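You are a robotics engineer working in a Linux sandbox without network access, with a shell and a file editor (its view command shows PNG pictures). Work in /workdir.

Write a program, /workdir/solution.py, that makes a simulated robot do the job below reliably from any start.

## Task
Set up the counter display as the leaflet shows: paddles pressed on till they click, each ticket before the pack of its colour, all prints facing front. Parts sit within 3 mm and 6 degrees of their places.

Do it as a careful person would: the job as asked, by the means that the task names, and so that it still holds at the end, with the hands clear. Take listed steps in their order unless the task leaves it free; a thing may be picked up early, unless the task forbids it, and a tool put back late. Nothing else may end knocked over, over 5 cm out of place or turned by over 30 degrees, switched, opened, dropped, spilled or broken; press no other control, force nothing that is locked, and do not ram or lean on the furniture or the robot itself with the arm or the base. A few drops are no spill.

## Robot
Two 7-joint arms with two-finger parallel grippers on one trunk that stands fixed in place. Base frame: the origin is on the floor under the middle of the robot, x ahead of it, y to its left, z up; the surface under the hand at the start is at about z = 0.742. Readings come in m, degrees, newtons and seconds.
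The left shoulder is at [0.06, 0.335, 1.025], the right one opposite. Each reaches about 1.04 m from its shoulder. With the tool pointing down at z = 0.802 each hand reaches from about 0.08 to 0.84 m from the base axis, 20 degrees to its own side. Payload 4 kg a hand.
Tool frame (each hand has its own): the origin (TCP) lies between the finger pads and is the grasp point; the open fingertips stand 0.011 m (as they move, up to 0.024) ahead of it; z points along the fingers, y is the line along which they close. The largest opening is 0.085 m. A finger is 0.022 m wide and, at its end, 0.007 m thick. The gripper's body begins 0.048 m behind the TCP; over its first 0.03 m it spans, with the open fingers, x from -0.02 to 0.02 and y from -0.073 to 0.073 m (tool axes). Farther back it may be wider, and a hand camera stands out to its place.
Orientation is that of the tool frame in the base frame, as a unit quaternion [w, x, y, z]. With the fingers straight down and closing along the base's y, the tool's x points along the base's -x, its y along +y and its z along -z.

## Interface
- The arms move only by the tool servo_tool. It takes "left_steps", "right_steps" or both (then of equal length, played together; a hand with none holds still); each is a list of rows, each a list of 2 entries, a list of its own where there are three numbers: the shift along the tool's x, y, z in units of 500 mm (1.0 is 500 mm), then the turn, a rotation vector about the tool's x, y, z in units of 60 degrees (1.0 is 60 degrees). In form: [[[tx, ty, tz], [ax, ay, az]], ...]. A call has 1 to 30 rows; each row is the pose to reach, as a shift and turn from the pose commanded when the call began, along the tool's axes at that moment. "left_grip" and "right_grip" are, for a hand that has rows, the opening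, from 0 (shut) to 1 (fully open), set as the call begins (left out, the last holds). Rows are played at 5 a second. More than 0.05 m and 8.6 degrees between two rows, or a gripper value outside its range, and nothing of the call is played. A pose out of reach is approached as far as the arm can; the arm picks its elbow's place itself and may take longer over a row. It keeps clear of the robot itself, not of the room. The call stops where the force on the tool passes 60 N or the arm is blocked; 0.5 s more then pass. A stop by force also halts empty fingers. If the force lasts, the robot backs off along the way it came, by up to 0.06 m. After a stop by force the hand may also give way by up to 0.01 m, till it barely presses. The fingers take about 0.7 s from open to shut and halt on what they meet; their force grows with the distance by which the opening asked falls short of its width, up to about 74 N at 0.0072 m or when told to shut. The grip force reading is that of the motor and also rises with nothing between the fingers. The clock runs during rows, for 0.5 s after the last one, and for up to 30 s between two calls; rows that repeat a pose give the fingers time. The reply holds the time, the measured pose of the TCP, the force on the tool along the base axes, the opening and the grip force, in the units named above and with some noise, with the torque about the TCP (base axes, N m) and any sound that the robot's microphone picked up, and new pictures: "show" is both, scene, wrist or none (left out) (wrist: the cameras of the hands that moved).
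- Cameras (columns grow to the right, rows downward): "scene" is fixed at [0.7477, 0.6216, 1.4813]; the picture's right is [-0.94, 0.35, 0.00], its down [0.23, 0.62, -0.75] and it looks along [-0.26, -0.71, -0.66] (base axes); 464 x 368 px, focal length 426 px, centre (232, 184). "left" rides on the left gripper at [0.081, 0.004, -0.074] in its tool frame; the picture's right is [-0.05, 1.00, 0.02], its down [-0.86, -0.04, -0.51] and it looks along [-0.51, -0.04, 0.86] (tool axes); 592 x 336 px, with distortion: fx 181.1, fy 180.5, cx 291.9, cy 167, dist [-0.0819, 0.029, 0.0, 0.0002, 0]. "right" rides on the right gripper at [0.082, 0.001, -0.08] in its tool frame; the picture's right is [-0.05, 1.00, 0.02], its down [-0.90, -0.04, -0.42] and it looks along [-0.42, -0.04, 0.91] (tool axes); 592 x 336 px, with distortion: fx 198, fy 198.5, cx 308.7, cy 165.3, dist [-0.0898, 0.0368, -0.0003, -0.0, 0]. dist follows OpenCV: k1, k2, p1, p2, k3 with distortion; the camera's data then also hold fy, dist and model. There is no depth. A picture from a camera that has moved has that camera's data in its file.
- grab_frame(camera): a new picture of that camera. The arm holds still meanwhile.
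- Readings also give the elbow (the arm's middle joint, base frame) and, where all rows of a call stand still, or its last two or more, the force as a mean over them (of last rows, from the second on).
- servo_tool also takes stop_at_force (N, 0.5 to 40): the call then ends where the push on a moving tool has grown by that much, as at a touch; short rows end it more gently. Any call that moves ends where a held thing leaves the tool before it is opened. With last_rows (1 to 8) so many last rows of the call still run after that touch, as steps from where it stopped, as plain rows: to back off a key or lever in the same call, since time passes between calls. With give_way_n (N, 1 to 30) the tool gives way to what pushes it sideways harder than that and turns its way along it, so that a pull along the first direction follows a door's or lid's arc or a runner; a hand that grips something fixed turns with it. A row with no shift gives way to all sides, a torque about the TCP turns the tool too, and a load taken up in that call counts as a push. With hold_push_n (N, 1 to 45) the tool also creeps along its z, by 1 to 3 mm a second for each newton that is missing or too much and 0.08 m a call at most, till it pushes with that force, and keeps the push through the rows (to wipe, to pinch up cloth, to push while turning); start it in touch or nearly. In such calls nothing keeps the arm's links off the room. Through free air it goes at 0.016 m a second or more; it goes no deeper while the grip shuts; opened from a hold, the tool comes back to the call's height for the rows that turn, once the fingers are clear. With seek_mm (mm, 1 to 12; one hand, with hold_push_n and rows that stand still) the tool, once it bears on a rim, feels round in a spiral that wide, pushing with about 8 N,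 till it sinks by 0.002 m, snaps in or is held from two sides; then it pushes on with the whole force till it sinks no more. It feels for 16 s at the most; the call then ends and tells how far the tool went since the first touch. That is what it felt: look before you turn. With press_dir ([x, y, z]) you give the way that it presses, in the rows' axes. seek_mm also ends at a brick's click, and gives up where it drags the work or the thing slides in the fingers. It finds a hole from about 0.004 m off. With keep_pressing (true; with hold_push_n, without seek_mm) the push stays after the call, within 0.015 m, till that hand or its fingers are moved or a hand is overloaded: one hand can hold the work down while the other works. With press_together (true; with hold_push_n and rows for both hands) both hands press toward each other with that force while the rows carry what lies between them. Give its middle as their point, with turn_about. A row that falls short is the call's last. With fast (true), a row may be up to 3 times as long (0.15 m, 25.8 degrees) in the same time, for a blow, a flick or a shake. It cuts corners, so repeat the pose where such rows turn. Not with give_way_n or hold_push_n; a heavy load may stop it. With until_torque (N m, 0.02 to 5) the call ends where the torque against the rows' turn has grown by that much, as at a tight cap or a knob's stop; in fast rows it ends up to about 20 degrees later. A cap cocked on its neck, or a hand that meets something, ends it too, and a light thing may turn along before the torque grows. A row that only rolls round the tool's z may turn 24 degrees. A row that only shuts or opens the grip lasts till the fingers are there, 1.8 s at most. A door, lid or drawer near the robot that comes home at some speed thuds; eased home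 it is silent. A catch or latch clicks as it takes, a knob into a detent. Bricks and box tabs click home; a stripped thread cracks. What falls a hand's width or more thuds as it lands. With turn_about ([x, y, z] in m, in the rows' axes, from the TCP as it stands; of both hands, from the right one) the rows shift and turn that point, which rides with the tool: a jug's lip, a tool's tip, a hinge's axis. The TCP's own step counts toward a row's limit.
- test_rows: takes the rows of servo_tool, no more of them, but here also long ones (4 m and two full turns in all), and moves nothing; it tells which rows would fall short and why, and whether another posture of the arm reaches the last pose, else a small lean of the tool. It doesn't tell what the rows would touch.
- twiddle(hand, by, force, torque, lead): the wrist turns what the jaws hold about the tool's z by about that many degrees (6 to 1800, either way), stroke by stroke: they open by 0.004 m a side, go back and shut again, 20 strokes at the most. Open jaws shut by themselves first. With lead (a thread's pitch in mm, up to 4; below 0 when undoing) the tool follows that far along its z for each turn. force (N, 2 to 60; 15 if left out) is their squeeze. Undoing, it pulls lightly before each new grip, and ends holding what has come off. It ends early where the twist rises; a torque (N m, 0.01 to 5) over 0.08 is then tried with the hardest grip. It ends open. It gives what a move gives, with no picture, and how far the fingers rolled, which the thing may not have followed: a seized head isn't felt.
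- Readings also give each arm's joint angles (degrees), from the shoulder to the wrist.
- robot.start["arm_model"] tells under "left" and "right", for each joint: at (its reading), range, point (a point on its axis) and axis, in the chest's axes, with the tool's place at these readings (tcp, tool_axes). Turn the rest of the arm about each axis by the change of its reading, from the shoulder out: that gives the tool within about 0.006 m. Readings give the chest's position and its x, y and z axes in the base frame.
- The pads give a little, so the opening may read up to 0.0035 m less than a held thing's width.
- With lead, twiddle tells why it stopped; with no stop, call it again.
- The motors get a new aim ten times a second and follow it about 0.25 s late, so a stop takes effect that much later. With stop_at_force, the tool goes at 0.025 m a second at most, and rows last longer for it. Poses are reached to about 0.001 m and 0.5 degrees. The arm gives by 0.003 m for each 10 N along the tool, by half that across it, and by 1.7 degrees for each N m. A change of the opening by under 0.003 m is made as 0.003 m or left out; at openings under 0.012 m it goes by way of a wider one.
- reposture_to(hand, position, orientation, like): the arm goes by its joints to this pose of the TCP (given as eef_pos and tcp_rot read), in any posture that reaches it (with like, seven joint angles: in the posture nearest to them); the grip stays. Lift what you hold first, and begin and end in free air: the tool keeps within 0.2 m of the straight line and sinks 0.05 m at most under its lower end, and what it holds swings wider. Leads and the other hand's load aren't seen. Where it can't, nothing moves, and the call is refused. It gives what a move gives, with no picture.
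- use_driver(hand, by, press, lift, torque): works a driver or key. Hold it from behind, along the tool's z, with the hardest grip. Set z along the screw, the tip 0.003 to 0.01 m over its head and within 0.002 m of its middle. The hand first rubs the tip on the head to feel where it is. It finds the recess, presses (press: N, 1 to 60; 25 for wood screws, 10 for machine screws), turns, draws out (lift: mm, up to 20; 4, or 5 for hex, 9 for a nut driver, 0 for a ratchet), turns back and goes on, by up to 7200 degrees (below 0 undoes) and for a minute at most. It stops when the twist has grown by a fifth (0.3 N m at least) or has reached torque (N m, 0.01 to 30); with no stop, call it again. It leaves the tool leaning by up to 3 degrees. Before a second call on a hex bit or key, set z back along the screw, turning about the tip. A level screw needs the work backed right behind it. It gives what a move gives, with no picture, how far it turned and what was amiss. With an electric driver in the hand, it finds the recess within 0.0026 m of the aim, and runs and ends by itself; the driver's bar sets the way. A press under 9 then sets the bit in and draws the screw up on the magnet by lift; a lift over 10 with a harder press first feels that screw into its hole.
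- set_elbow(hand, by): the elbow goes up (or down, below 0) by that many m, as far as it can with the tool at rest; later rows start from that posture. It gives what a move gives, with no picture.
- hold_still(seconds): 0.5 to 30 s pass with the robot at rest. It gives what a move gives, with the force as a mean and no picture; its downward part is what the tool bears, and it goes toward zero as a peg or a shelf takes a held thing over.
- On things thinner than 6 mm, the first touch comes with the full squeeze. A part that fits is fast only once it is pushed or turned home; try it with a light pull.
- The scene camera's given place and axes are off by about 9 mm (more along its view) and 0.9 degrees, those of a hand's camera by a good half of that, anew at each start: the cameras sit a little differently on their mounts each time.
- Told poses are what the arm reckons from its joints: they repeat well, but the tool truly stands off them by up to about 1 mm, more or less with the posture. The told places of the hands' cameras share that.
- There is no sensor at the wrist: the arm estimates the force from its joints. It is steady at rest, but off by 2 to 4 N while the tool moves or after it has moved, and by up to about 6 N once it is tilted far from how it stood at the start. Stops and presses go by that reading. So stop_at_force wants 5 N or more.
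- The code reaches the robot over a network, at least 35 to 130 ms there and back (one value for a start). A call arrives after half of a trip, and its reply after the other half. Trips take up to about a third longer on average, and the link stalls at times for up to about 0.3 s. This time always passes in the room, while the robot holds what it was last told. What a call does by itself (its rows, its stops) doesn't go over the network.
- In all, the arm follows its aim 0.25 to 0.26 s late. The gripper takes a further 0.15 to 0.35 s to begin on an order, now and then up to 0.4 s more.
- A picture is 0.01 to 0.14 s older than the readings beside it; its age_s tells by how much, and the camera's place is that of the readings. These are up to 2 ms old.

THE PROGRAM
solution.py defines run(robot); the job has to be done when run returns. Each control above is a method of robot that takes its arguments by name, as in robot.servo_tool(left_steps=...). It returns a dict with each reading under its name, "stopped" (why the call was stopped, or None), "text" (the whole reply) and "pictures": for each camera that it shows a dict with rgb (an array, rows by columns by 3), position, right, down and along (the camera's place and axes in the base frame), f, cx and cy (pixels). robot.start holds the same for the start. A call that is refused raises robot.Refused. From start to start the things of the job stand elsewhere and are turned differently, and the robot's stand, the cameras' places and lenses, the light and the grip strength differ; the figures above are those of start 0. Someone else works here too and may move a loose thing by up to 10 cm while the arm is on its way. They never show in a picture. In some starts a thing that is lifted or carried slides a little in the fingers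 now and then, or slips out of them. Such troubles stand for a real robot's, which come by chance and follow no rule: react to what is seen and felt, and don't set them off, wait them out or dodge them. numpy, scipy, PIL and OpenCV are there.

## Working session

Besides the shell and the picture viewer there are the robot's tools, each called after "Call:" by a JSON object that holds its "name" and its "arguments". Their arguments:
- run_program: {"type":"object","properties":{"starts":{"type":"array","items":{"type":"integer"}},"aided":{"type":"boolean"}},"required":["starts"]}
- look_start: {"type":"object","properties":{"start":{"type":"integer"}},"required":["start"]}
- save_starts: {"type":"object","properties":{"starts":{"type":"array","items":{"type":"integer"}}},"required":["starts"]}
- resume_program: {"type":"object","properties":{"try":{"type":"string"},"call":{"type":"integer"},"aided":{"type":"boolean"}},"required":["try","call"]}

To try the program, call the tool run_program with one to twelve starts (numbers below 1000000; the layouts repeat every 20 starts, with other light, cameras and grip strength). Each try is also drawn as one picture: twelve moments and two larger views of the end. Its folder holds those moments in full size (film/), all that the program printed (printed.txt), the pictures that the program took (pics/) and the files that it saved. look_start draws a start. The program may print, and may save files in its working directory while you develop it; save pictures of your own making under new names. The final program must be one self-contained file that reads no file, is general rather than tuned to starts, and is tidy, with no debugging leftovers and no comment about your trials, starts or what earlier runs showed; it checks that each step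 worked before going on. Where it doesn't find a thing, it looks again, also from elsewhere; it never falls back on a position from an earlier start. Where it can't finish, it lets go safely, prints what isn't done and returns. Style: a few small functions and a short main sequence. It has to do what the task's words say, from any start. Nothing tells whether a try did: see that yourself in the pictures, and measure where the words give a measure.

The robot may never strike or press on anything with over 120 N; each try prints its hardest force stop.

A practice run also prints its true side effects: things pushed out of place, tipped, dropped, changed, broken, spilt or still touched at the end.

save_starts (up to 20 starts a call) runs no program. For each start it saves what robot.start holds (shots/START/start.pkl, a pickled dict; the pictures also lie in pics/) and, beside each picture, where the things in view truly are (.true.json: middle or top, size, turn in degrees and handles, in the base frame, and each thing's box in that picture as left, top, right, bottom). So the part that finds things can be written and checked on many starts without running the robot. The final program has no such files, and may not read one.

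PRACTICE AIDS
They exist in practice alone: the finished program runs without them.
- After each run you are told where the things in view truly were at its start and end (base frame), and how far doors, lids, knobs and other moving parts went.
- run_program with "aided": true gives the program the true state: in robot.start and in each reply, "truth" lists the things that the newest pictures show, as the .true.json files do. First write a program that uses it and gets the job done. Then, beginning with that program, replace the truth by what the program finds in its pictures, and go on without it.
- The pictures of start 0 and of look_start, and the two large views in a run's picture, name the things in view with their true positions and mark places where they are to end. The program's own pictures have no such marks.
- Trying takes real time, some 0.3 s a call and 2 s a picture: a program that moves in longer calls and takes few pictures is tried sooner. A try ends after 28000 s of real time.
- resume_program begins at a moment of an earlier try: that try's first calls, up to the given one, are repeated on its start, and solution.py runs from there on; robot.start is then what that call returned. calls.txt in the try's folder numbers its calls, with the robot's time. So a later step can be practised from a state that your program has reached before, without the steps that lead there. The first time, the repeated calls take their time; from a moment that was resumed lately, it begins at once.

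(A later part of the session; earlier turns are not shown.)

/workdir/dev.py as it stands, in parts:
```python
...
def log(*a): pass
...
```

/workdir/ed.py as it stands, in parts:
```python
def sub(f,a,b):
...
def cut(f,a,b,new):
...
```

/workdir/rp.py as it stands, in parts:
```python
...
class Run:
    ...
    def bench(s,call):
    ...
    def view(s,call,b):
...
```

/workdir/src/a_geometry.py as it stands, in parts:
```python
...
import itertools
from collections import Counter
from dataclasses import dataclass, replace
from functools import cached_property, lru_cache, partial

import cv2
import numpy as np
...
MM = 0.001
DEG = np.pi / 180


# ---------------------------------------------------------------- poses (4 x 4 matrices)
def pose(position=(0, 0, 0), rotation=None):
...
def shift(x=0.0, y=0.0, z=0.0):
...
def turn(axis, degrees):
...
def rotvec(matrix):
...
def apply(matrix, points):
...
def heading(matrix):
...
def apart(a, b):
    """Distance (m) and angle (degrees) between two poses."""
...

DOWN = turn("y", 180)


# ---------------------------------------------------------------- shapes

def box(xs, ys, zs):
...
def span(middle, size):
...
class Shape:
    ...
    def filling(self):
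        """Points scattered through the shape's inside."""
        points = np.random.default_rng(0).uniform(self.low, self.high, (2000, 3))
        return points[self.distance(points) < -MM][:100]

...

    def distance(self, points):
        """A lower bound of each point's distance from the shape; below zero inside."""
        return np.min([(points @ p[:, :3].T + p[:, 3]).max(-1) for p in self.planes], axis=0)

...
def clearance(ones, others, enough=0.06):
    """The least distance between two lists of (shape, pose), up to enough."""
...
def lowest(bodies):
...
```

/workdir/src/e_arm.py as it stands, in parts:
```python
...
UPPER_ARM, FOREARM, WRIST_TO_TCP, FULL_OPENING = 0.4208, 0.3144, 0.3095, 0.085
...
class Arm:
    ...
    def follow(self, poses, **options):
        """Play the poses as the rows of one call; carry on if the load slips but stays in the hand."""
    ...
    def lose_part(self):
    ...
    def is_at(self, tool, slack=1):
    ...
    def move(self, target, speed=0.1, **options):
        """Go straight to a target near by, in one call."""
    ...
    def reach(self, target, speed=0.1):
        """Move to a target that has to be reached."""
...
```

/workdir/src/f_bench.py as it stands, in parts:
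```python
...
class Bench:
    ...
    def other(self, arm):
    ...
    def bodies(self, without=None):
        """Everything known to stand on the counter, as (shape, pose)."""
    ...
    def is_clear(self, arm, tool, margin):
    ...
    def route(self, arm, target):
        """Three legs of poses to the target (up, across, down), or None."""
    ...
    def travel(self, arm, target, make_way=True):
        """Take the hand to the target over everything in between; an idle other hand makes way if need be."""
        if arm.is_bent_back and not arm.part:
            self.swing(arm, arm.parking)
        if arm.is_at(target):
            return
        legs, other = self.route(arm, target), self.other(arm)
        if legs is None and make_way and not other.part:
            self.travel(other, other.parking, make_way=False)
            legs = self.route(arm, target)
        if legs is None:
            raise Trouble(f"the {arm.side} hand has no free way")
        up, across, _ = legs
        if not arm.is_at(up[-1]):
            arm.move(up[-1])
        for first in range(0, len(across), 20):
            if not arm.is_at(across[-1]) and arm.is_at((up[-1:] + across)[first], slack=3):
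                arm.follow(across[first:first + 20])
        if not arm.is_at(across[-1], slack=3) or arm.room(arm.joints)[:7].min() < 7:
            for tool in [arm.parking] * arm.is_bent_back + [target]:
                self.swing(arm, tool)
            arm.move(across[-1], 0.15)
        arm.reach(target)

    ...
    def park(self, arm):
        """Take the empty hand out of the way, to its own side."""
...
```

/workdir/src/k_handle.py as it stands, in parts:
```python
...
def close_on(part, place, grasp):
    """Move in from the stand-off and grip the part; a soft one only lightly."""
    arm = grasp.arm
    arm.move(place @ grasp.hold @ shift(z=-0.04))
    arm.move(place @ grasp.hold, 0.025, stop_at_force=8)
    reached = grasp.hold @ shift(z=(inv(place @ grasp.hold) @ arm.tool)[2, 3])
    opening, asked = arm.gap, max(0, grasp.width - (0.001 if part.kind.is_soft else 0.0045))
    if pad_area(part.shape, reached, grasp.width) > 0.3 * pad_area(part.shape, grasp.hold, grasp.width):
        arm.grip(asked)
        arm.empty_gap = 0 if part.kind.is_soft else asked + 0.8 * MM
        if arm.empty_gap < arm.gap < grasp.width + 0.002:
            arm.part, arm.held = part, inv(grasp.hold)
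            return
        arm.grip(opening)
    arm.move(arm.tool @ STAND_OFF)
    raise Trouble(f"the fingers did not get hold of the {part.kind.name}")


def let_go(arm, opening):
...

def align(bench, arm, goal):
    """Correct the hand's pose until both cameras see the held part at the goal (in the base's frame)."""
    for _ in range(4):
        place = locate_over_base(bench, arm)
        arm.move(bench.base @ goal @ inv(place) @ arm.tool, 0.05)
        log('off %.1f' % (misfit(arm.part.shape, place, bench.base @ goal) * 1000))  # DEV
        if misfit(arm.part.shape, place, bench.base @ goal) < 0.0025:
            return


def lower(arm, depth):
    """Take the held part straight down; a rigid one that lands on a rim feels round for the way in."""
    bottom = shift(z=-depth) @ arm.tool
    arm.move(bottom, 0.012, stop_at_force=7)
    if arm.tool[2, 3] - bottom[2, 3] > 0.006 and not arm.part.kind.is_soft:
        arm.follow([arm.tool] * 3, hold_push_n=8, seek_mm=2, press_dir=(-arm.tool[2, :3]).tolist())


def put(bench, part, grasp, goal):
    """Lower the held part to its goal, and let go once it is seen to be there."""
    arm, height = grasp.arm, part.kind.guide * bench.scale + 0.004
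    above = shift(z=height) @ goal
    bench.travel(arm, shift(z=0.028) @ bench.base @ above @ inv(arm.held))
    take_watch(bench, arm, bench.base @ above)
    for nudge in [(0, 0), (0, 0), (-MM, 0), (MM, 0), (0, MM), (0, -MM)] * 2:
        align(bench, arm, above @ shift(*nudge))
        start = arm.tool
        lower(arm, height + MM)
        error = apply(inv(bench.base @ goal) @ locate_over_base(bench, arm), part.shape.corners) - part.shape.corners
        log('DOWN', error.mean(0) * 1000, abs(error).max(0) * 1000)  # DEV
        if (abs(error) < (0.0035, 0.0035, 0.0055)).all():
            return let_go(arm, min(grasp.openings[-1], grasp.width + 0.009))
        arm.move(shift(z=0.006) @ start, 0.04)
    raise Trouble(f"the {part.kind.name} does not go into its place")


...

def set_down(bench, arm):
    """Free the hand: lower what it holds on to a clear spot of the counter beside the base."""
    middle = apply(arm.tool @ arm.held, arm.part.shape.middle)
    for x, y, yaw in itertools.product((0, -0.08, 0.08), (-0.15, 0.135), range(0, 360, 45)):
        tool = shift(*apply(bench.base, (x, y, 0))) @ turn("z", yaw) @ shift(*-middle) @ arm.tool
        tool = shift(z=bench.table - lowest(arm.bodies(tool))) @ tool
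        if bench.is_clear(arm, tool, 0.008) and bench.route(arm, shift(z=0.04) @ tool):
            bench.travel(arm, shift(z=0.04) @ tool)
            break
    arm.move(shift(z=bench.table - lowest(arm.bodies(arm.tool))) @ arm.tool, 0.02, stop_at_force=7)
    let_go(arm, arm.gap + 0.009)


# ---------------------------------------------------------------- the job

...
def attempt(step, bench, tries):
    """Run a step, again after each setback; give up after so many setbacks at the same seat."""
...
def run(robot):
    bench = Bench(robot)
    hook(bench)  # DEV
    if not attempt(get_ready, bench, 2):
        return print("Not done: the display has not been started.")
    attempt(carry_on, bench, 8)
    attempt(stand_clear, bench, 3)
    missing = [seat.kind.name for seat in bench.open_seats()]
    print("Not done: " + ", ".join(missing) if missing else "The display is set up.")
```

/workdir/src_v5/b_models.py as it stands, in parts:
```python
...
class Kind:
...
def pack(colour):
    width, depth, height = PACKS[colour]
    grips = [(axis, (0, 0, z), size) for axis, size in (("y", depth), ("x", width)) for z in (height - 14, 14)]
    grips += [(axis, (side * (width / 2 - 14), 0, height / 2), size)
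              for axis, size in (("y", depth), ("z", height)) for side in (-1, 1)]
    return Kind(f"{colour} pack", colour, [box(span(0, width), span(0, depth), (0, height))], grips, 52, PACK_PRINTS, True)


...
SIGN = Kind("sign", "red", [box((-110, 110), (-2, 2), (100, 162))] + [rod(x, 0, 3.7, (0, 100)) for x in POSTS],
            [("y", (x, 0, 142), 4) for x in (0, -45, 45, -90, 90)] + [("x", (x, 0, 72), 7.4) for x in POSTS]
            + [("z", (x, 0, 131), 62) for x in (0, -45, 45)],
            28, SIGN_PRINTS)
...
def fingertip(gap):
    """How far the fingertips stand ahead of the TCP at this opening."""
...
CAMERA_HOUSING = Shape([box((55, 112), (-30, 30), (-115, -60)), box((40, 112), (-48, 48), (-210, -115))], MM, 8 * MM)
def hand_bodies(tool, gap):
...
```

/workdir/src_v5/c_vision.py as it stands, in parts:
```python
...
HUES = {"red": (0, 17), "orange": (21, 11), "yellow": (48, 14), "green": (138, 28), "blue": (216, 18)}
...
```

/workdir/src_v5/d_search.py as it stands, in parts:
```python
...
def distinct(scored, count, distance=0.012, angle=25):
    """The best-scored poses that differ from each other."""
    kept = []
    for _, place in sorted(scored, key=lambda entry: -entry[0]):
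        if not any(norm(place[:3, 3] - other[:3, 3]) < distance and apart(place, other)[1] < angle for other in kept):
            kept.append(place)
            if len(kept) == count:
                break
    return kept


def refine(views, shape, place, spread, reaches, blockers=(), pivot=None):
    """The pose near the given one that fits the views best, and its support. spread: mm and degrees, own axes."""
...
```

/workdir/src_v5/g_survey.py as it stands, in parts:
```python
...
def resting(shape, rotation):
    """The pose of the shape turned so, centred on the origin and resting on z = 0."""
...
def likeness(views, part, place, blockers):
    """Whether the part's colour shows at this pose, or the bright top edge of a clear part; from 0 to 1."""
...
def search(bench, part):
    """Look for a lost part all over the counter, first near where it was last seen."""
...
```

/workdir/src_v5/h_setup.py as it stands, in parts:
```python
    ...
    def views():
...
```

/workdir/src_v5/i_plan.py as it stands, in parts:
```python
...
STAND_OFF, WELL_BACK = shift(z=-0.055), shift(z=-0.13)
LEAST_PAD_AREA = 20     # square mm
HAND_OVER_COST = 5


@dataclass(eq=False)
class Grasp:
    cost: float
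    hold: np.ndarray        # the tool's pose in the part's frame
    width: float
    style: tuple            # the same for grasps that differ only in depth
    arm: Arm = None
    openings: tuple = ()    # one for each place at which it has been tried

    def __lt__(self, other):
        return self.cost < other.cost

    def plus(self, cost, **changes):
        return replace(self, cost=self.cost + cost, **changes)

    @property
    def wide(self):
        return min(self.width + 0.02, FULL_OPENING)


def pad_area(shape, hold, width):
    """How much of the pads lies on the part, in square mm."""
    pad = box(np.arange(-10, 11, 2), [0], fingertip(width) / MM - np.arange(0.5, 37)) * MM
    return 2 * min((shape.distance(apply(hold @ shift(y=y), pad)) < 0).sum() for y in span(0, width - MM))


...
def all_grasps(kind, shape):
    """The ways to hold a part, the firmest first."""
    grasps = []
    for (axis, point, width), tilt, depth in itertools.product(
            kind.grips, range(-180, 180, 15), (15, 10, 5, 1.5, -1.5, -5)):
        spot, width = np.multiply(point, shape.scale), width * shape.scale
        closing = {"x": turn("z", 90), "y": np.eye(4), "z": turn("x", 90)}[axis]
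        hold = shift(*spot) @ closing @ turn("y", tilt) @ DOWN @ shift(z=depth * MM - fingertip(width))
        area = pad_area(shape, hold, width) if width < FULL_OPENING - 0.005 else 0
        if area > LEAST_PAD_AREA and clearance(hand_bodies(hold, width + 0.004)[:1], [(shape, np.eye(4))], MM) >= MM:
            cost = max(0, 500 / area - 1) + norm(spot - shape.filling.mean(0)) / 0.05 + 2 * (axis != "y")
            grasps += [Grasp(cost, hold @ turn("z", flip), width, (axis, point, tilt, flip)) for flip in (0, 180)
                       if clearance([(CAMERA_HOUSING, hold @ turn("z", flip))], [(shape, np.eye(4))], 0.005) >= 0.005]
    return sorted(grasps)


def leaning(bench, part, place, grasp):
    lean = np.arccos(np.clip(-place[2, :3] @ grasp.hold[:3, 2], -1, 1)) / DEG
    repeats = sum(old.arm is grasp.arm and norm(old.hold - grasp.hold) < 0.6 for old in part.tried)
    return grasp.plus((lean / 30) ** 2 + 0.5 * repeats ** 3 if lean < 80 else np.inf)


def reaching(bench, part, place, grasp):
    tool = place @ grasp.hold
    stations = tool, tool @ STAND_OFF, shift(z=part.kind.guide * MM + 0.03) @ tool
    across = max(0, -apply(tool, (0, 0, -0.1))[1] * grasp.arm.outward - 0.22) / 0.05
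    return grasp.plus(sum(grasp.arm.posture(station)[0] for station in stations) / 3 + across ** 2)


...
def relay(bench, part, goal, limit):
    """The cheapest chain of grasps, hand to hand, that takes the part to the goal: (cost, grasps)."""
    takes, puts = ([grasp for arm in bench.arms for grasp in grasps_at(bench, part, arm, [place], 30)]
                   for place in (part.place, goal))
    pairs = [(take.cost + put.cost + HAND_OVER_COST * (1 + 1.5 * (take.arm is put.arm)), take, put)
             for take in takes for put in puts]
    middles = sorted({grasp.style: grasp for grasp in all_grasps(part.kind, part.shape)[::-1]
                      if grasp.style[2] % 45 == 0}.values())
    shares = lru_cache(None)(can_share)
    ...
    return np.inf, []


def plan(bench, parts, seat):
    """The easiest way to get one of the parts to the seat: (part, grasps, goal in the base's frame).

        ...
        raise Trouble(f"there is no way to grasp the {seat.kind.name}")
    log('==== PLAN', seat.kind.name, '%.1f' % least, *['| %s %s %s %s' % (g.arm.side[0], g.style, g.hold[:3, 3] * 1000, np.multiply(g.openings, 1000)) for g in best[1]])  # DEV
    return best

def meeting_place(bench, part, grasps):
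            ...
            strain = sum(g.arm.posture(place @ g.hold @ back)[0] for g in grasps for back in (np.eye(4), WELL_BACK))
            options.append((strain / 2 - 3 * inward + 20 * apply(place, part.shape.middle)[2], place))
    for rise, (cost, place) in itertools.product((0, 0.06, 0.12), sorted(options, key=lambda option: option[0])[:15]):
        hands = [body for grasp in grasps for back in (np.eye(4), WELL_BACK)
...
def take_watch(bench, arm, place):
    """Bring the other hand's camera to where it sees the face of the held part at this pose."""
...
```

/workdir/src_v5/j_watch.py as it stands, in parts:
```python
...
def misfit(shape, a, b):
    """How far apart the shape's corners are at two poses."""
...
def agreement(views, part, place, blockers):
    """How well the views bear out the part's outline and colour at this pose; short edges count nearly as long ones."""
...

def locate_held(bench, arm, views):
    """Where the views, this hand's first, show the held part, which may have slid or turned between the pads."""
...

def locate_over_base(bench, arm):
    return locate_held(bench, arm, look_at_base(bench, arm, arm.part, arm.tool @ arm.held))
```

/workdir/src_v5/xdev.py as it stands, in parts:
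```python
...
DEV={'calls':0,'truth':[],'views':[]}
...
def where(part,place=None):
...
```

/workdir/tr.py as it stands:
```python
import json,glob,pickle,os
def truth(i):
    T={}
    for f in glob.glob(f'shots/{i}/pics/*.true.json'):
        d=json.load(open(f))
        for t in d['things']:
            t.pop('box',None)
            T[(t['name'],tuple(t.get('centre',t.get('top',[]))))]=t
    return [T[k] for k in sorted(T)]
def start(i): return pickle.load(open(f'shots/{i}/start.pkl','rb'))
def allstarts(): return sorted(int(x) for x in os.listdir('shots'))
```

```bash
cd /workdir && python st.py 016 | cut -c1-200 | head -50; cat rp.py | head -40
```

```text
cost      divider n 49 med  0.80  8.20(107:81) 8.00(110:108) 5.00(109:147) 3.90(110:161)
cost      fence   n 13 med  1.50  2.70(110:435) 1.60(107:411) 1.60(101:355) 1.50(111:356)
cost      pack    n 39 med  1.20  3.00(110:467) 2.80(111:387) 2.20(109:378) 2.00(105:574)
cost      paddle  n 39 med  0.70  15.40(110:356) 15.40(110:328) 2.00(103:278) 1.60(110:293)
cost      sign    n 12 med  0.70  13.80(107:698) 9.90(104:583) 9.80(110:664) 3.80(106:592)
cost      ticket  n 41 med  4.40  12.20(109:494) 8.80(109:653) 6.70(105:692) 6.10(105:632)
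down      divider n 48 med  1.20  3.50(110:223) 3.20(102:108) 3.10(104:108) 2.90(104:140)
down      fence   n 13 med  0.90  4.70(101:384) 3.00(108:421) 2.00(110:463) 1.70(100:389)
down      pack    n 37 med  0.90  14.30(111:417) 1.80(111:456) 1.80(109:440) 1.60(111:484)
down      paddle  n 37 med  1.90  13.60(104:258) 4.10(103:305) 3.20(107:282) 2.80(108:285)
down      sign    n 12 med  1.20  2.30(110:716) 2.30(103:618) 2.10(107:728) 1.70(106:622)
down      ticket  n 36 med  1.70  4.10(111:543) 4.00(105:688) 3.40(104:544) 3.40(101:522)
held-     divider n151 med  0.92  0.59(108:169) 0.77(110:131) 0.80(104:165) 0.80(102:133)
held-     fence   n 39 med  0.92  0.62(101:384) 0.81(103:380) 0.84(107:460) 0.84(101:390)
held-     pack    n117 med  0.76  0.11(105:419) 0.13(105:495) 0.21(105:533) 0.22(105:475)
held-     paddle  n135 med  0.67  0.44(103:236) 0.44(102:258) 0.45(103:233) 0.46(110:277)
held-     sign    n 41 med  0.55  0.40(110:706) 0.41(102:632) 0.46(111:599) 0.46(110:690)
held-     ticket  n113 med  0.74  0.43(107:656) 0.46(109:649) 0.53(104:540) 0.54(111:543)
pregrasp- divider n 49 med  0.93  0.72(107:89) 0.76(110:118) 0.82(102:184) 0.83(109:125)
pregrasp- fence   n 12 med  0.91  0.77(104:359) 0.81(107:441) 0.81(102:392) 0.81(100:370)
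pregrasp- pack    n 39 med  0.92  0.80(103:402) 0.81(105:610) 0.82(101:439) 0.84(106:465)
pregrasp- paddle  n 39 med  0.85  0.00(100:214) 0.14(110:338) 0.67(103:332) 0.72(103:286)
pregrasp- sign    n 12 med  0.83  0.41(100:602) 0.71(111:588) 0.73(102:620) 0.80(105:733)
pregrasp- ticket  n 41 med  0.83  0.64(103:528) 0.64(102:549) 0.65(110:568) 0.72(107:674)
preoff    divider n 49 med  0.45  1.25(104:185) 1.22(105:90) 1.00(104:89) 0.94(104:153)
preoff    fence   n 12 med  0.40  0.81(104:359) 0.62(103:367) 0.50(100:370) 0.42(108:397)
preoff    pack    n 39 med  0.59  1.82(105:456) 1.72(105:521) 1.23(111:399) 1.00(106:465)
preoff    paddle  n 39 med  0.41  1.66(102:301) 1.53(105:307) 1.51(104:317) 1.17(108:264)
preoff    sign    n 12 med  0.46  1.24(104:595) 0.92(110:675) 0.73(111:588) 0.70(103:599)
preoff    ticket  n 41 med  0.36  0.99(106:498) 0.70(109:452) 0.61(103:494) 0.58(104:559)
slid      divider n151 med  0.90  15.70(107:189) 15.30(108:172) 9.60(108:169) 5.10(110:131)
slid      fence   n 39 med  0.60  2.90(101:384) 2.60(101:387) 1.90(108:413) 1.70(109:336)
slid      pack    n117 med  0.70  22.10(105:536) 17.70(105:533) 5.50(105:495) 2.40(105:472)
slid      paddle  n135 med  0.80  13.80(104:261) 13.50(104:258) 5.60(102:335) 5.00(109:232)
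slid      sign    n 41 med  0.80  17.30(104:607) 17.10(104:610) 10.90(101:617) 9.90(101:620)
slid      ticket  n113 med  1.10  5.70(109:511) 4.40(101:522) 3.80(104:544) 3.30(103:583)
vang      divider n 48 med  0.41  2.12(107:232) 1.32(107:200) 1.30(101:204) 1.20(107:168)
vang      fence   n 12 med  0.62  2.41(102:416) 2.40(107:464) 2.30(105:372) 1.08(109:344)
vang      pack    n 36 med  0.62  1.02(107:562) 0.99(103:425) 0.95(102:509) 0.88(108:457)
vang      paddle  n 36 med  0.54  2.17(103:356) 1.35(103:309) 1.18(107:286) 1.07(107:353)
vang      sign    n 12 med  0.32  0.99(107:732) 0.51(100:625) 0.47(102:643) 0.42(103:622)
vang      ticket  n 36 med  0.71  1.49(108:582) 1.37(108:548) 1.18(101:594) 1.09(103:587)
verify-   divider n 48 med  0.87  0.68(110:108) 0.78(111:142) 0.79(110:161) 0.80(107:200)
verify-   fence   n 12 med  0.89  0.79(107:464) 0.79(100:393) 0.81(110:467) 0.83(104:383)
verify-   pack    n 36 med  0.87  0.76(108:457) 0.77(103:425) 0.78(103:455) 0.79(105:402)
verify-   paddle  n 36 med  0.85  0.66(103:356) 0.67(103:309) 0.68(103:265) 0.76(110:281)
verify-   sign    n 12 med  0.80  0.62(107:732) 0.69(110:720) 0.76(102:643) 0.77(103:622)
verify-   ticket  n 36 med  0.80  0.69(103:587) 0.71(110:664) 0.71(103:517) 0.74(110:631)
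voff      divider n 48 med  0.94  2.27(104:112) 2.08(100:140) 1.73(107:232) 1.72(100:172)
voff      fence   n 12 med  0.79  1.66(105:372) 1.46(107:464) 1.40(102:416) 0.97(108:425)
"""replay: R=Run('009_start9'); b=R.bench(call); v=R.view(call,b)"""
from dev import *
import os
class Run:
    def __init__(s,name):
        s.dir='/workdir/runs/'+name;s.rec={}
        with open(s.dir+'/views.pkl','rb') as f:
            while True:
                try: r=pickle.load(f);s.rec[r['call']]=r
                except EOFError: break
        pics=sorted((int(os.path.basename(p).split('_')[0]),p) for p in glob.glob(s.dir+'/pics/*.png') if not os.path.basename(p).startswith('000'))
        s.pic=dict(zip(sorted(s.rec),[p for _,p in pics][-len(s.rec):]))
    def bench(s,call):
        r=s.rec[call];b=Bench(types.SimpleNamespace(start=pickle.load(open('/workdir/shots/0/start.pkl','rb'))))
        b.base,b.scale,b.leaflet=r['base'],r['scale'],r['leaflet'];order=('orange','green','blue');b.base_shape=Shape(base_solids(order),b.scale)
        b.seats=seats(order,b.scale);kinds={x.kind.name:x.kind for x in b.seats};b.kinds=kinds;shapes={k:Shape(k.solids,b.scale) for k in kinds.values()};b.shapes=shapes
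        for name,place,seat,last in r['parts']:
            k=kinds[name];p=Part(k,shapes[k],-1 if k.prints else 1);b.note(p,place);p.last_seen=last;p.front_known=True;b.parts.append(p)
        for a in b.arms:
            a.__dict__.update(r['arms'][a.side]);a.part=None if a.part is None else b.parts[a.part]
        return b
    def view(s,call,b):
        r=s.rec[call];a=b.arms[r['side']=='right'];keep=a.tool,a.gap;a.tool,a.gap=r['arms'][a.side]['tool'],r['arms'][a.side]['gap']
        v=View(a,{**r['lens'],'rgb':cv2.imread(s.pic[call])[...,::-1]});a.tool,a.gap=keep;v.call=call;v.truth=r['truth'];return v
    def raw(s,call,z=1):
        im=cv2.resize(cv2.imread(s.pic[call])[::-1,::-1],None,fx=z,fy=z,interpolation=cv2.INTER_CUBIC if z>1 else cv2.INTER_AREA);im=(255*(im/255)**.8).astype('u1');cv2.putText(im,f'{s.dir.split("start")[1]}:{call}',(3,14),0,.5,(0,255,255),1);return im
if __name__=='__main__':
    ims=[];z=float(sys.argv[1]);cols=int(sys.argv[2])
    for a in sys.argv[3:]:
        if '_' in a: R=Run(a)
        elif '-' in a: lo,hi=map(int,a.split('-'));ims+=[R.raw(c,z) for c in R.rec if lo<=c<=hi]
        else: ims.append(R.raw(int(a),z))
    show(ims,cols)
```

```bash
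cd /workdir && cat > /tmp/e2.py <<'E'
from ed import *
cut('b_models.py','    grips = [(axis, (0, 0, z), size)','    return Kind(f"{colour} pack"','''    along_x, along_z = (14 - width / 2, 0, width / 2 - 14), (14, height / 2 - 12, height / 2 + 12, height - 14)
    grips = [(axis, (0, 0, z), size) for axis, size in (("y", depth), ("x", width)) for z in along_z]
    grips += [(axis, (x, 0, height / 2), size) for axis, size in (("y", depth), ("z", height)) for x in along_x]
''')
cut('i_plan.py','def leaning(','def reaching(','''def sag(part, place, grasp):
    """The cost of a light grip that the part's own weight would swivel at this pose."""
    lever = part.shape.middle - np.multiply(grasp.style.point, part.shape.scale)
    return part.kind.is_soft * (place[2, :3] @ np.cross(lever, grasp.hold[:3, 1]) / 0.01) ** 2


def leaning(bench, part, place, grasp):
    lean = np.arccos(np.clip(-place[2, :3] @ grasp.hold[:3, 2], -1, 1)) / DEG
    repeats = sum(old.arm is grasp.arm and norm(old.hold - grasp.hold) < 0.6 for old in part.tried)
    return grasp.plus((lean / 30) ** 2 + sag(part, place, grasp) + 0.5 * repeats ** 3 if lean < 80 else np.inf)


''')
sub('i_plan.py','''HAND_OVER_COST = 5
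''','''HAND_OVER_COST = 5

Style = namedtuple("Style", "axis point tilt flip")
''')
sub('i_plan.py','    style: tuple            #','    style: Style            #')
sub('i_plan.py','(axis, point, tilt, flip)) for flip in (0, 180)\n','Style(axis, point, tilt, flip)) for flip in (0, 180)\n')
sub('i_plan.py','grasp.style[2] % 45','grasp.style.tilt % 45')
sub('i_plan.py',"g.style, g.hold","tuple(g.style), g.hold")
sub('a_geometry.py','import Counter','import Counter, namedtuple')
sub('i_plan.py','''            options.append((strain / 2 - 3 * inward + 20 * apply(place, part.shape.middle)[2], place))
''','''            swivel = sum(sag(part, place, grasp) for grasp in grasps)
            options.append((strain / 2 + swivel - 3 * inward + 20 * apply(place, part.shape.middle)[2], place))
''')
sub('k_handle.py','(0.001 if part.kind.is_soft else 0.0045)','(0.0011 if part.kind.is_soft else 0.0045)')
cut('j_watch.py','def locate_held(','def locate_over_base','''def fit_held(bench, arm, views, slip):
    """Fit the held part from a guess of its slip (along the tool's x and z, about its y): (score, hold, pose)."""
    part, blockers, tool, across = arm.part, bench.bodies(), views[0].tool, abs(arm.held[1, :3]) > 0.7
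    swivels = across | [False, False, part.kind is SIGN and across[0]]
    sliding = np.r_[np.where(across, 0.01, 4), np.where(swivels, 6, 0.01)]
    start = tool @ shift(slip[0], 0, slip[1]) @ turn("y", slip[2]) @ arm.held
    slid, _ = refine(views, part.shape, start, sliding, (5, 4, 3, 2), blockers, inv(arm.held)[:3, 3])
    place, _ = refine(views, part.shape, slid, [0.6] * 6, (3, 2, 1.5), blockers)
    is_unmoved = misfit(part.shape, slid, tool @ arm.held) < 0.003
    return agreement(views, part, place, blockers) + 0.06 * is_unmoved, inv(tool) @ slid, place


def locate_held(bench, arm, views):
    """Where the views, this hand's first, show the held part, which may have slid or turned between the pads."""
    part, fits = arm.part, []
    small = np.unique([slip * size for slip in np.diag((0.005, 0.005, 7)) for size in range(-3, 4)], axis=0)
    large = itertools.product((-0.01, 0, 0.01), (-0.005, 0.005, 0.015, 0.025), range(-84, 85, 12))
    for slips in (small, large):
        fits += [fit_held(bench, arm, views, slip) for slip in slips]
        score, held, place = max(fits, key=first)
        if score > 0.39:
            break
    d = held @ inv(arm.held)  # DEV
    log('held %.2f like %.2f' % (score, likeness(views, part, place, bench.bodies())), 'slid', d[[0, 2], 3] * 1000, '%.1f' % (rotvec(d)[1] / DEG), where(part, place), len(fits))  # DEV
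    arm.held = held
    if part.kind.colour in HUES and likeness(views, part, place, bench.bodies()) < 0.5:
        arm.lose_part()
    return place


''')
sub('a_geometry.py','from functools import cached_property, lru_cache, partial\n','from functools import cached_property, lru_cache, partial\nfrom operator import itemgetter\n')
sub('a_geometry.py','DEG = np.pi / 180\n','DEG = np.pi / 180\nfirst = itemgetter(0)\n')
sub('f_bench.py','''        for first in range(0, len(across), 20):
            if not arm.is_at(across[-1]) and arm.is_at((up[-1:] + across)[first], slack=3):
                arm.follow(across[first:first + 20])
''','''        for done in range(0, len(across), 20):
            if not arm.is_at(across[-1]) and arm.is_at((up[-1:] + across)[done], slack=3):
                arm.follow(across[done:done + 20])
''')
E
PYTHONPATH=/workdir python /tmp/e2.py; sed -i -E 's/key=lambda (entry|option): \1\[0\]\)/key=first)/; s/key=lambda entry: -entry\[0\]\)/key=first, reverse=True)/' src/[a-w]_*.py; grep -n "lambda" src/[a-w]_*.py | cut -c1-150; ./mk.sh; cat dev.py | head -40
```

```text
src/a_geometry.py:137:        rotations = sorted(Rotation.create_group("O").as_matrix().round(), key=lambda rotation: -np.trace(rotation))
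src/d_search.py:94:    x, support = fit([(view, shape, blockers) for view in views], lambda x: into @ moved(x),
src/d_search.py:105:    return max(fits, key=lambda entry: entry[1])
src/e_arm.py:149:        return leaning[min(leaning, key=lambda lean: self.posture(leaning[lean])[0] + abs(lean) / 15)]
src/f_bench.py:64:        return min(self.arms, key=lambda arm: norm(arm.shoulder - point))
src/f_bench.py:126:            across = min((between(via, end, None, way) for way in (False, True)), key=lambda way: wrist_jump(arm, way))
src/g_survey.py:91:    return max(fits, key=lambda entry: entry[1] * entry[2])[:2]
src/g_survey.py:112:    for part in sorted(parts, key=lambda part: -norm(part.shape.size)):
src/g_survey.py:180:    for point in [start] + sorted(points, key=lambda point: norm(point - start)):
src/h_setup.py:59:    fine, support = fit([(view, bench.base_shape, ()) for view in views], lambda x: relatives(rough + x[:19], x[19:]),
src/h_setup.py:93:                return sorted(PACKS, key=lambda colour: np.median(spots[colour]))
src/j_watch.py:31:    x, support = fit([(view, bench.base_shape, blockers)], lambda x: [inv(offset(x) @ view.camera) @ bench.base],
import glob,pickle,types,sys,time
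exec(''.join(open(f).read() for f in sorted(glob.glob('/workdir/src/[a-w]_*.py'))))
np.set_printoptions(precision=2,suppress=True,linewidth=170)
class FA:
    def __init__(s,side): s.side=side;s.mount_error=np.eye(4)
def loadv(run,names,arms):
    out=[]
    for n in names:
        r=pickle.load(open(f'/workdir/runs/{run}/{n}.pkl','rb'));side,p=list(r['pictures'].items())[0]
        a=arms.setdefault(side,FA(side))
        a.tool=pose(r[side+'_eef_pos'],Rotation.from_quat(r[side+'_tcp_rot'],scalar_first=True).as_matrix());a.gap=r[side+'_finger_gap']
        v=View(a,p);v.name=n;v.reply=r;out.append(v)
    return out
def overlay(view,items,z=3,crop=True,size=None,pad=12):
    """items: (shape, relative)"""
    px=[view.pixels(apply(rel,sh.points[view.edges(sh,rel,[])])) for sh,rel in items]
    al=np.vstack(px) if px else np.zeros((0,2));im=(255*(np.asarray(view.lens['rgb'])[...,::-1]/255)**.75).astype('u1')
    lo=np.array([0,0]);hi=np.array(im.shape[1::-1])
    if crop and len(al): lo=np.maximum(al.min(0)-pad,0).astype(int);hi=np.minimum(al.max(0)+pad,hi).astype(int)
    if size: z=min(size[0]/(hi-lo)[0],size[1]/(hi-lo)[1])
    W,H=size or ((hi-lo)*z).astype(int)
    im=cv2.warpAffine(im,np.array([[z,0,-lo[0]*z],[0,z,-lo[1]*z]],float),(int(W),int(H)),flags=cv2.INTER_CUBIC)
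    for k,p in enumerate(px):
        for q in (p-lo)*z: cv2.circle(im,tuple((q*16).astype(int).tolist()),14,[(0,0,255),(0,255,0),(255,0,255),(255,255,0)][k%4],-1,cv2.LINE_AA,4)
    return np.ascontiguousarray(im[::-1,::-1])
def show(ims,cols=2,name='m'):
    H=max(i.shape[0] for i in ims);W=max(i.shape[1] for i in ims)
    ims=[cv2.copyMakeBorder(i if i.ndim==3 else cv2.merge([i]*3),0,H-i.shape[0],0,W-i.shape[1],0) for i in ims]
    while len(ims)%cols: ims.append(ims[0]*0)
    cv2.imwrite(f'/workdir/pics/{name}.png',np.vstack([np.hstack(ims[k:k+cols]) for k in range(0,len(ims),cols)]))
def fitdims(make,D,sights,places,spread,reaches,fixed=(),sd=3.,scale=MM):
    """sights: list of views; places(x)-> relative poses; D dims dict (mm)"""
    spread=np.asarray(spread,float);x=np.zeros(len(spread));keys=[k for k in D if k not in fixed];D=dict(D)
    for reach in reaches:
        sol=make(types.SimpleNamespace(**D));sh=Shape(sol,scale,1.5*MM)
        own=np.argmin([np.abs((sh.points@p[:,:3].T+p[:,3]).max(-1))+sum(np.min(np.abs(sh.points@p[:,:3].T+p[:,3])+norm(n[:,None]-p[:,:3],axis=2),1) for n in(sh.one,sh.two)) for p in sh.planes],0)
        B=[]
        for i,s in enumerate(sh.solids):
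            pts=sh.points[own==i];tg=unit(sh.tangents[own==i]);d=s[None]-pts[:,None];t=(d*tg[:,None]).sum(2);off=norm(d-t[...,None]*tg[:,None],axis=2)
            ab=np.argsort(off,1)[:,:2];r=np.arange(len(pts));ta,tb=t[r,ab[:,0]],t[r,ab[:,1]];W=np.zeros((len(pts),len(s)));W[r,ab[:,0]]=tb/(tb-ta+1e-12);W[r,ab[:,1]]=-ta/(tb-ta+1e-12);B.append(W)
```

```bash
cd /workdir && cat > /tmp/e3.py <<'E'
from ed import *
cut('k_handle.py','def align(','def lower(','''def bring_over(bench, arm, goal):
    """Take the held part to a little above the goal, and the other hand's camera to where it sees it."""
    bench.park(bench.other(arm))
    bench.travel(arm, shift(z=0.028) @ bench.base @ goal @ inv(arm.held))
    take_watch(bench, arm, bench.base @ goal)


def align(bench, arm, goal):
    """Correct the hand's pose until both cameras see the held part at the goal (in the base's frame)."""
    for _ in range(5):
        place = locate_over_base(bench, arm)
        log('off %.1f' % (misfit(arm.part.shape, place, bench.base @ goal) * 1000))  # DEV
        if apart(place, bench.base @ goal)[1] > 20:
            bring_over(bench, arm, goal)
        else:
            arm.reach(bench.base @ goal @ inv(place) @ arm.tool, 0.05)
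        if misfit(arm.part.shape, place, bench.base @ goal) < 0.0025:
            return


''')
sub('k_handle.py','''    bench.travel(arm, shift(z=0.028) @ bench.base @ above @ inv(arm.held))
    take_watch(bench, arm, bench.base @ above)
''','''    bring_over(bench, arm, above)
''')
sub('k_handle.py','''        start = arm.tool
        lower(''','''        start = arm.tool
        if clearance(hand_bodies(shift(z=-height) @ start, arm.gap), bench.bodies(), MM) < -0.004:
            break
        lower(''')
cut('k_handle.py','def set_down(','\n# -----','''def set_down(bench, arm):
    """Free the hand: lower what it holds squarely on to a clear spot of the counter beside the base."""
    rest = resting(arm.part.shape, min(QUARTER_TURNS, key=lambda rotation: rotation[2, :3] @ arm.held[2, :3]))
    spots = apply(bench.base, box((0, -0.08, 0.08), (-0.135, 0.135), [0]))
    for spot, yaw in itertools.product(sorted(spots, key=lambda spot: abs(spot[0] - 0.5)), range(0, 360, 45)):
        tool = shift(*spot) @ turn("z", heading(bench.base) + yaw) @ rest @ inv(arm.held)
        tool = shift(z=bench.table - lowest(arm.bodies(tool))) @ tool
        if bench.is_clear(arm, tool, 0.008) and bench.route(arm, shift(z=0.04) @ tool):
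            bench.travel(arm, shift(z=0.04) @ tool)
            break
    arm.move(shift(z=bench.table - lowest(arm.bodies(arm.tool))) @ arm.tool, 0.02, stop_at_force=7)
    let_go(arm, arm.gap + 0.009)

''')
sub('a_geometry.py','''DOWN = turn("y", 180)
''','''DOWN = turn("y", 180)
QUARTER_TURNS = [pose(rotation=rotation) for rotation in
                 sorted(Rotation.create_group("O").as_matrix().round(), key=np.trace, reverse=True)]
''')
cut('a_geometry.py','''        rotations = sorted(Rotation''','''    def distance(self''','''        return [shift(*middle) @ rotation @ shift(*-middle) for rotation in QUARTER_TURNS
                if np.allclose(abs(apply(rotation, size)), size, rtol=0.13)]

''')
sub('k_handle.py','attempt(carry_on, bench, 8)','attempt(carry_on, bench, 6)')
E
PYTHONPATH=/workdir python /tmp/e3.py; ./mk.sh; cat > /tmp/t.py <<'E'
import sys; sys.path.insert(0,'/workdir')
import dev
from rp import *
dev.log=lambda *a:print(*a);dev.where=lambda *a:''
R=Run('016_start105')
for c in (419,472,475,495,533,536):
    b=R.bench(c);arm=[a for a in b.arms if a.part][0];o=b.other(arm)
    V=[R.view(c-1,b),R.view(c,b)];V[0].other_hand=hand_bodies(o.tool,o.gap);V[1].other_hand=hand_bodies(arm.tool,arm.gap)
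    t=time.time()
    try: locate_held(b,arm,V)
    except Trouble as e: print(e)
    print(c,'%.1f s'%(time.time()-t))
E
OMP_NUM_THREADS=1 python /tmp/t.py
```

```text
held 0.09 like 0.01 slid [ 9.63 23.13] -0.8  199
the green pack is not in the hand
419 9.5 s
held 0.64 like 1.00 slid [-5.39 13.24] 59.9  199
472 8.2 s
held 0.62 like 1.00 slid [-3.5  14.69] 59.1  199
475 8.6 s
held 0.12 like 0.01 slid [3.34 5.22] -0.7  199
the green pack is not in the hand
495 9.1 s
held 0.75 like 1.00 slid [6.87 8.15] -43.7  199
533 8.6 s
held 0.46 like 1.00 slid [11.27 -4.73] -35.7  199
536 8.2 s
```

```bash
cd /workdir && (python mock.py 12 'tea:90:0:30:40:-170:-11.5' > /tmp/m12.txt 2>&1 &  python mock.py 19 'cell:90:0:70:-40:-160:-11.5' 'night:0:90:20:60:-160:-11.5' > /tmp/m19.txt 2>&1; wait); cat /tmp/m12.txt /tmp/m19.txt; grep -h -E "PLAN.*pack|TROUBLE|REPOST|MOCKHIT" /tmp/mock12/log.txt /tmp/mock19/log.txt | cut -c1-230
```

```text
Setback: the green pack is not in the hand
The display is set up.
sim 923 s, cpu 165 s hits 13
blue tick [ 80 -92  -1] 0; cell pack [-80 -37  -1] 0; divider [112   5  -1] 90; divider [48  5 -1] 90; divider [-112    5   -1] 90; divider [-48   5  -1] 90; front fen [  0 -65  -1] 0; green tic [  0 -92  -1] 0; header si [ 0 87 -1] 0; night bul [ 80 -23  -1] -0; orange ti [-80 -92  -1] 0; paddle [-80 -24  -1] 0; paddle [ 0 -4 -1] -0; paddle [80  4 -1] 0; tea light [  0 -27  -1] -0
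Setback: the orange pack is not in the hand
Setback: the blue pack is not in the hand
The display is set up.
sim 1107 s, cpu 210 s hits 12
blue tick [ 80 -92  -1] 0; cell pack [-80 -37  -1] 0; divider [-48   5  -1] 90; divider [-112    5    0] 90; divider [112   5  -1] 90; divider [48  5 -1] 90; front fen [  0 -66  -1] 0; green tic [  0 -92  -1] 0; header si [ 0 87 -1] -0; night bul [ 80 -23  -1] -0; orange ti [-80 -92  -1] 0; paddle [80  4 -1] 0; paddle [-80 -24  -1] -0; paddle [ 0 -4 -1] -0; tea light [  0 -27  -1] -0
4 REPOSTURE left [-41.8 29.9 -79.2 87.5 29.4 86.8 142.3] [-63.4 28.5 -37.3 79.1 17.2 78.1 -64.1]
364 ==== PLAN orange pack 1.4 | r ('y', (0, 0, 53.0), 0, 180) [-0. 0. 80.] [32.1 39.1]
397 ==== PLAN green pack 0.9 | r ('y', (0, 0, 51.0), 0, 0) [-0. 0. 76.6] [58.2 58.2]
418 TROUBLE the green pack is not in the hand
440 ==== PLAN green pack -6.0 | r ('z', (0, 0, 39.0), -180, 0) [0. 0.1 37.2] [85.] | l ('y', (0, 0, 39.0), -90, 180) [-17.9 0. 37.2] [] | r ('y', (0, 0, 51.0), 0, 180) [-0. 0. 76.6] [58.2]
505 ==== PLAN blue pack 0.5 | r ('y', (0, 0, 54.5), 0, 0) [-0. 0. 78.9] [65.8 65.8]
660 MOCKHIT right base -2.7
660 MOCKHIT right base -4.9
660 MOCKHIT right base -5.1
660 MOCKHIT right base -5.1
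660 MOCKHIT right base -5.1
660 MOCKHIT right base -5.1
660 MOCKHIT right base -5.1
660 MOCKHIT right base -5.1
660 MOCKHIT right base -5.1
660 MOCKHIT right base -5.1
660 MOCKHIT right base -5.1
660 MOCKHIT right base -5.1
660 MOCKHIT right base -5.1
367 ==== PLAN orange pack 0.8 | r ('y', (0, 0, 53.0), 0, 0) [-0. 0. 78.6] [38.6 38.6]
390 TROUBLE the orange pack is not in the hand
478 ==== PLAN orange pack 2.8 | l ('x', (0, 0, 29.0), 90, 180) [0. 16. 26.9] [71.1] | r ('y', (0, 0, 53.0), 0, 180) [-0. 0. 78.6] [38.6]
526 ==== PLAN green pack 1.3 | r ('y', (0, 0, 51.0), 0, 0) [-0. 0. 75.4] [57.2 57.2]
556 ==== PLAN blue pack 1.2 | r ('y', (0, 0, 54.5), 0, 0) [-0. 0. 77.7] [64.6 64.6]
577 TROUBLE the blue pack is not in the hand
611 ==== PLAN blue pack -0.9 | l ('y', (0, 0, 42.5), -105, 180) [-22.8 0. 33.4] [64.6] | r ('y', (0, 0, 54.5), 0, 180) [-0. 0. 77.7] [64.6]
786 MOCKHIT right base -3.1
786 MOCKHIT right base -4.8
786 MOCKHIT right base -4.8
786 MOCKHIT right base -4.8
786 MOCKHIT right base -4.8
786 MOCKHIT right base -4.8
786 MOCKHIT right base -4.8
786 MOCKHIT right base -4.8
786 MOCKHIT right base -4.8
786 MOCKHIT right base -4.8
786 MOCKHIT right base -4.8
786 MOCKHIT right base -4.8
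```

```bash
cd /workdir && cat > /tmp/e4.py <<'E'
from ed import *
cut('i_plan.py','def pad_area(','def leaning(','''def pad_patch(shape, hold, width):
    """The points of a pad that lie on the part, one for each 2 square mm."""
    pad = box(np.arange(-10, 11, 2), [0], fingertip(width) / MM - np.arange(0.5, 37)) * MM
    return min((apply(hold, pad[shape.distance(apply(hold @ shift(y=y), pad)) < 0]) for y in span(0, width - MM)), key=len)


@lru_cache(None)
def all_grasps(kind, shape):
    """The ways to hold a part, the firmest first."""
    grasps, alone = [], [(shape, np.eye(4))]
    for (axis, point, width), tilt, depth in itertools.product(
            kind.grips, range(-180, 180, 15), (15, 10, 5, 1.5, -1.5, -5)):
        spot, width = np.multiply(point, shape.scale), width * shape.scale
        closing = {"x": turn("z", 90), "y": np.eye(4), "z": turn("x", 90)}[axis]
        hold = shift(*spot) @ closing @ turn("y", tilt) @ DOWN @ shift(z=depth * MM - fingertip(width))
        patch = pad_patch(shape, hold, width) if width < FULL_OPENING - 0.005 else ()
        if len(patch) > 10 and clearance(hand_bodies(hold, width + 0.004)[:1], alone, MM) >= MM:
            lever = shape.filling.mean(0) - patch.mean(0)
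            cost = max(0, 250 / len(patch) - 1) + norm(lever) / 0.05 + 2 * (axis != "y")
            grasps += [Grasp(cost, hold @ turn("z", flip), width, lever, Style(axis, point, tilt, flip))
                       for flip in (0, 180) if clearance([(CAMERA_HOUSING, hold @ turn("z", flip))], alone, 0.005) >= 0.005]
    return sorted(grasps)


def sag(part, place, grasp):
    """The cost of a light grip that the part's own weight would swivel at this pose."""
    return part.kind.is_soft * (place[2, :3] @ np.cross(grasp.lever, grasp.hold[:3, 1]) / 0.01) ** 2


''')
sub('i_plan.py','''    style: Style  ''','''    lever: np.ndarray       # from the pads to the part's centre of mass
    style: Style  ''')
sub('i_plan.py','LEAST_PAD_AREA = 20     # square mm\n','')
sub('k_handle.py','pad_area(part.shape, reached, grasp.width) > 0.3 * pad_area(part.shape, grasp.hold, grasp.width)','len(pad_patch(part.shape, reached, grasp.width)) > 0.3 * len(pad_patch(part.shape, grasp.hold, grasp.width))')
sub('a_geometry.py','''        points = np.random.default_rng(0).uniform(self.low, self.high, (2000, 3))
''','''        points = self.low + self.size * (np.outer(np.arange(2000), (0.8191725, 0.6710436, 0.5497005)) % 1)
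''')
sub('a_geometry.py','Points scattered through','Points spread evenly through')
E
PYTHONPATH=/workdir python /tmp/e4.py; ./mk.sh; cat > /tmp/t.py <<'E'
import sys; sys.path.insert(0,'/workdir')
import dev,re
from rp import *
dev.log=lambda *a:print('   new',*a);dev.where=lambda *a:''
np.set_printoptions(precision=1)
for s in sys.argv[1:]:
  R=Run('016_start'+s)
  for l in open(R.dir+'/log.txt'):
    if 'PLAN' in l:
        c=min(k for k in R.rec if k>int(l.split()[0]));b=R.bench(c);name=re.search(r'PLAN (.*?) -?\d',l)[1]
        seat=[x for x in b.seats if x.kind.name==name and all(p.seat is not x for p in b.parts)][0]
        print(l.strip()[:200]);plan(b,[p for p in b.parts if p.kind is seat.kind and not p.seat],seat)
for k,sh in b.shapes.items(): print(k.name,len(sh.filling),(sh.filling.mean(0)-sh.middle)*1000)
E
OMP_NUM_THREADS=1 python /tmp/t.py 110 | sed 's/==== PLAN//'
```

```text
81  divider 1.7 | r ('y', (48, 0, 44), 0, 180) [44.7 0. 50.3] [23.7 23.7]
   new  divider 2.5 | r ('y', (48, 0, 44), 0, 180) [44.7  0.  50.3] [23.7 23.7]
108  divider 8.0 | r ('y', (48, 0, 44), 15, 180) [47.1 0. 50. ] [23.7] | l ('y', (-22, 0, 35), -30, 0) [-25.2 0. 40.7] [23.7]
   new  divider 8.0 | r ('y', (48, 0, 44), 15, 180) [47.1  0.  50. ] [23.7] | l ('y', (-22, 0, 35), -30, 0) [-25.2   0.   40.7] [23.7]
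161  divider 3.9 | l ('y', (0, 0, 39), -15, 0) [-5.9 0. 58.4] [12.7 23.7]
   new  divider 4.0 | l ('y', (0, 0, 39), -15, 0) [-5.9  0.  58.4] [12.7 23.7]
191  divider 0.6 | l ('y', (0, 0, 39), 0, 0) [-0. 0. 45.7] [23.7 23.7]
   new  divider 0.6 | l ('y', (0, 0, 39), 0, 0) [-0.   0.  45.7] [23.7 23.7]
227  paddle 0.6 | l ('y', (0, 14, 6), 90, 180) [13.8 13. 5.6] [49.8] | r ('y', (0, 0, 36), 0, 180) [-0. 0. 47.9] [23.7]
   new  paddle 0.6 | l ('y', (0, 14, 6), 90, 180) [13.8 13.   5.6] [49.8] | r ('y', (0, 0, 36), 0, 0) [-0.   0.  47.9] [23.7]
293  paddle 1.6 | l ('y', (0, 0, 36), -15, 180) [-3.7 0. 47.4] [23.7 23.7]
   new  paddle 1.5 | l ('y', (0, 0, 36), -15, 0) [-3.7  0.  47.4] [23.7 23.7]
328  paddle 15.4 | l ('y', (0, 0, 36), 30, 0) [7.2 0. 46. ] [23.7] | r ('x', (0, 14, 6), 90, 180) [0. 21.9 5.6] [] | l ('y', (0, 0, 36), 0, 0) [-0. 0. 47.9] [23.7]
   new  paddle 15.3 | l ('y', (0, 0, 36), 30, 180) [ 4.7  0.  41.6] [23.7] | r ('x', (0, 14, 6), 90, 180) [ 0.  21.9  5.6] [] | l ('y', (0, 0, 36), 0, 180) [-0.   0.  47.9] [23.7]
356  paddle 15.4 | l ('y', (0, 0, 36), 30, 180) [7.2 0. 46. ] [23.7] | r ('x', (0, 14, 6), 90, 180) [0. 21.9 5.6] [] | l ('y', (0, 0, 36), 0, 180) [-0. 0. 47.9] [23.7]
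   new  paddle 15.3 | l ('y', (0, 0, 36), 30, 180) [ 4.7  0.  41.6] [23.7] | r ('x', (0, 14, 6), 90, 180) [ 0.  21.9  5.6] [] | l ('y', (0, 0, 36), 0, 180) [-0.   0.  47.9] [23.7]
435  fence 2.7 | l ('y', (0, 0, 18), 15, 180) [7.6 0. 45.1] [23.7 23.7]
   new  fence 2.8 | l ('y', (0, 0, 18), 15, 0) [ 7.6  0.  45.1] [23.7 23.7]
467  orange pack 3.0 | r ('x', (0, 0, 68), 0, 180) [-0. -0. 74.2] [71.2 71.2]
   new  orange pack 3.0 | r ('x', (0, 0, 53.0), 0, 180) [-0.  -0.  75.3] [71.2 71.2]
500  green pack 1.2 | r ('y', (0, 0, 64), 0, 0) [-0. 0. 81.1] [57.2 57.2]
   new  green pack 1.3 | r ('y', (0, 0, 64), 0, 0) [-0.   0.  81.1] [57.2 57.2]
531  blue pack 1.3 | r ('y', (0, 0, 71), 0, 0) [-0. 0. 83.1] [64.7 64.7]
   new  blue pack 1.3 | r ('y', (0, 0, 71), 0, 0) [-0.   0.  78.1] [64.7 64.7]
561  orange ticket 4.2 | r ('y', (0, 0, 35), 0, 180) [-0. 0. 55.4] [23. 9.]
   new  orange ticket 4.3 | r ('y', (0, 0, 35), 0, 180) [-0.   0.  55.4] [23.  9.]
602  green ticket 3.2 | r ('y', (0, 0, 35), 0, 0) [-0. 0. 55.4] [23. 12.]
   new  green ticket 3.3 | r ('y', (0, 0, 35), 0, 0) [-0.   0.  55.4] [23. 12.]
631  blue ticket 4.6 | r ('y', (0, 0, 35), 0, 0) [-0. 0. 55.4] [23. 9.]
   new  blue ticket 4.7 | r ('y', (0, 0, 35), 0, 0) [-0.   0.  55.4] [23.  9.]
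664  sign 9.8 | r ('y', (0, 0, 142), 15, 0) [2.4 0. 141.2] [23.7] | l ('y', (-90, 0, 142), -30, 0) [-93.5 0. 149. ] [23.7]
   new  sign 10.3 | r ('y', (0, 0, 142), 15, 180) [  2.4   0.  141.2] [23.7] | l ('y', (-90, 0, 142), -30, 0) [-88.5   0.  140.3] [23.7]
divider 100 [ 3.2  0.  -2.8]
paddle 100 [  0.2  -3.9 -11.5]
fence 100 [-1.  -0.  -0.1]
orange pack 100 [-0.1 -0.1 -0.5]
green pack 100 [-0.4 -0.5  0.2]
blue pack 100 [-0.2 -0.9 -0.5]
orange ticket 100 [ 0.  -0.  -0.3]
green ticket 100 [ 0.  -0.  -0.3]
blue ticket 100 [ 0.  -0.  -0.3]
sign 100 [-1.1  0.  35.5]
```

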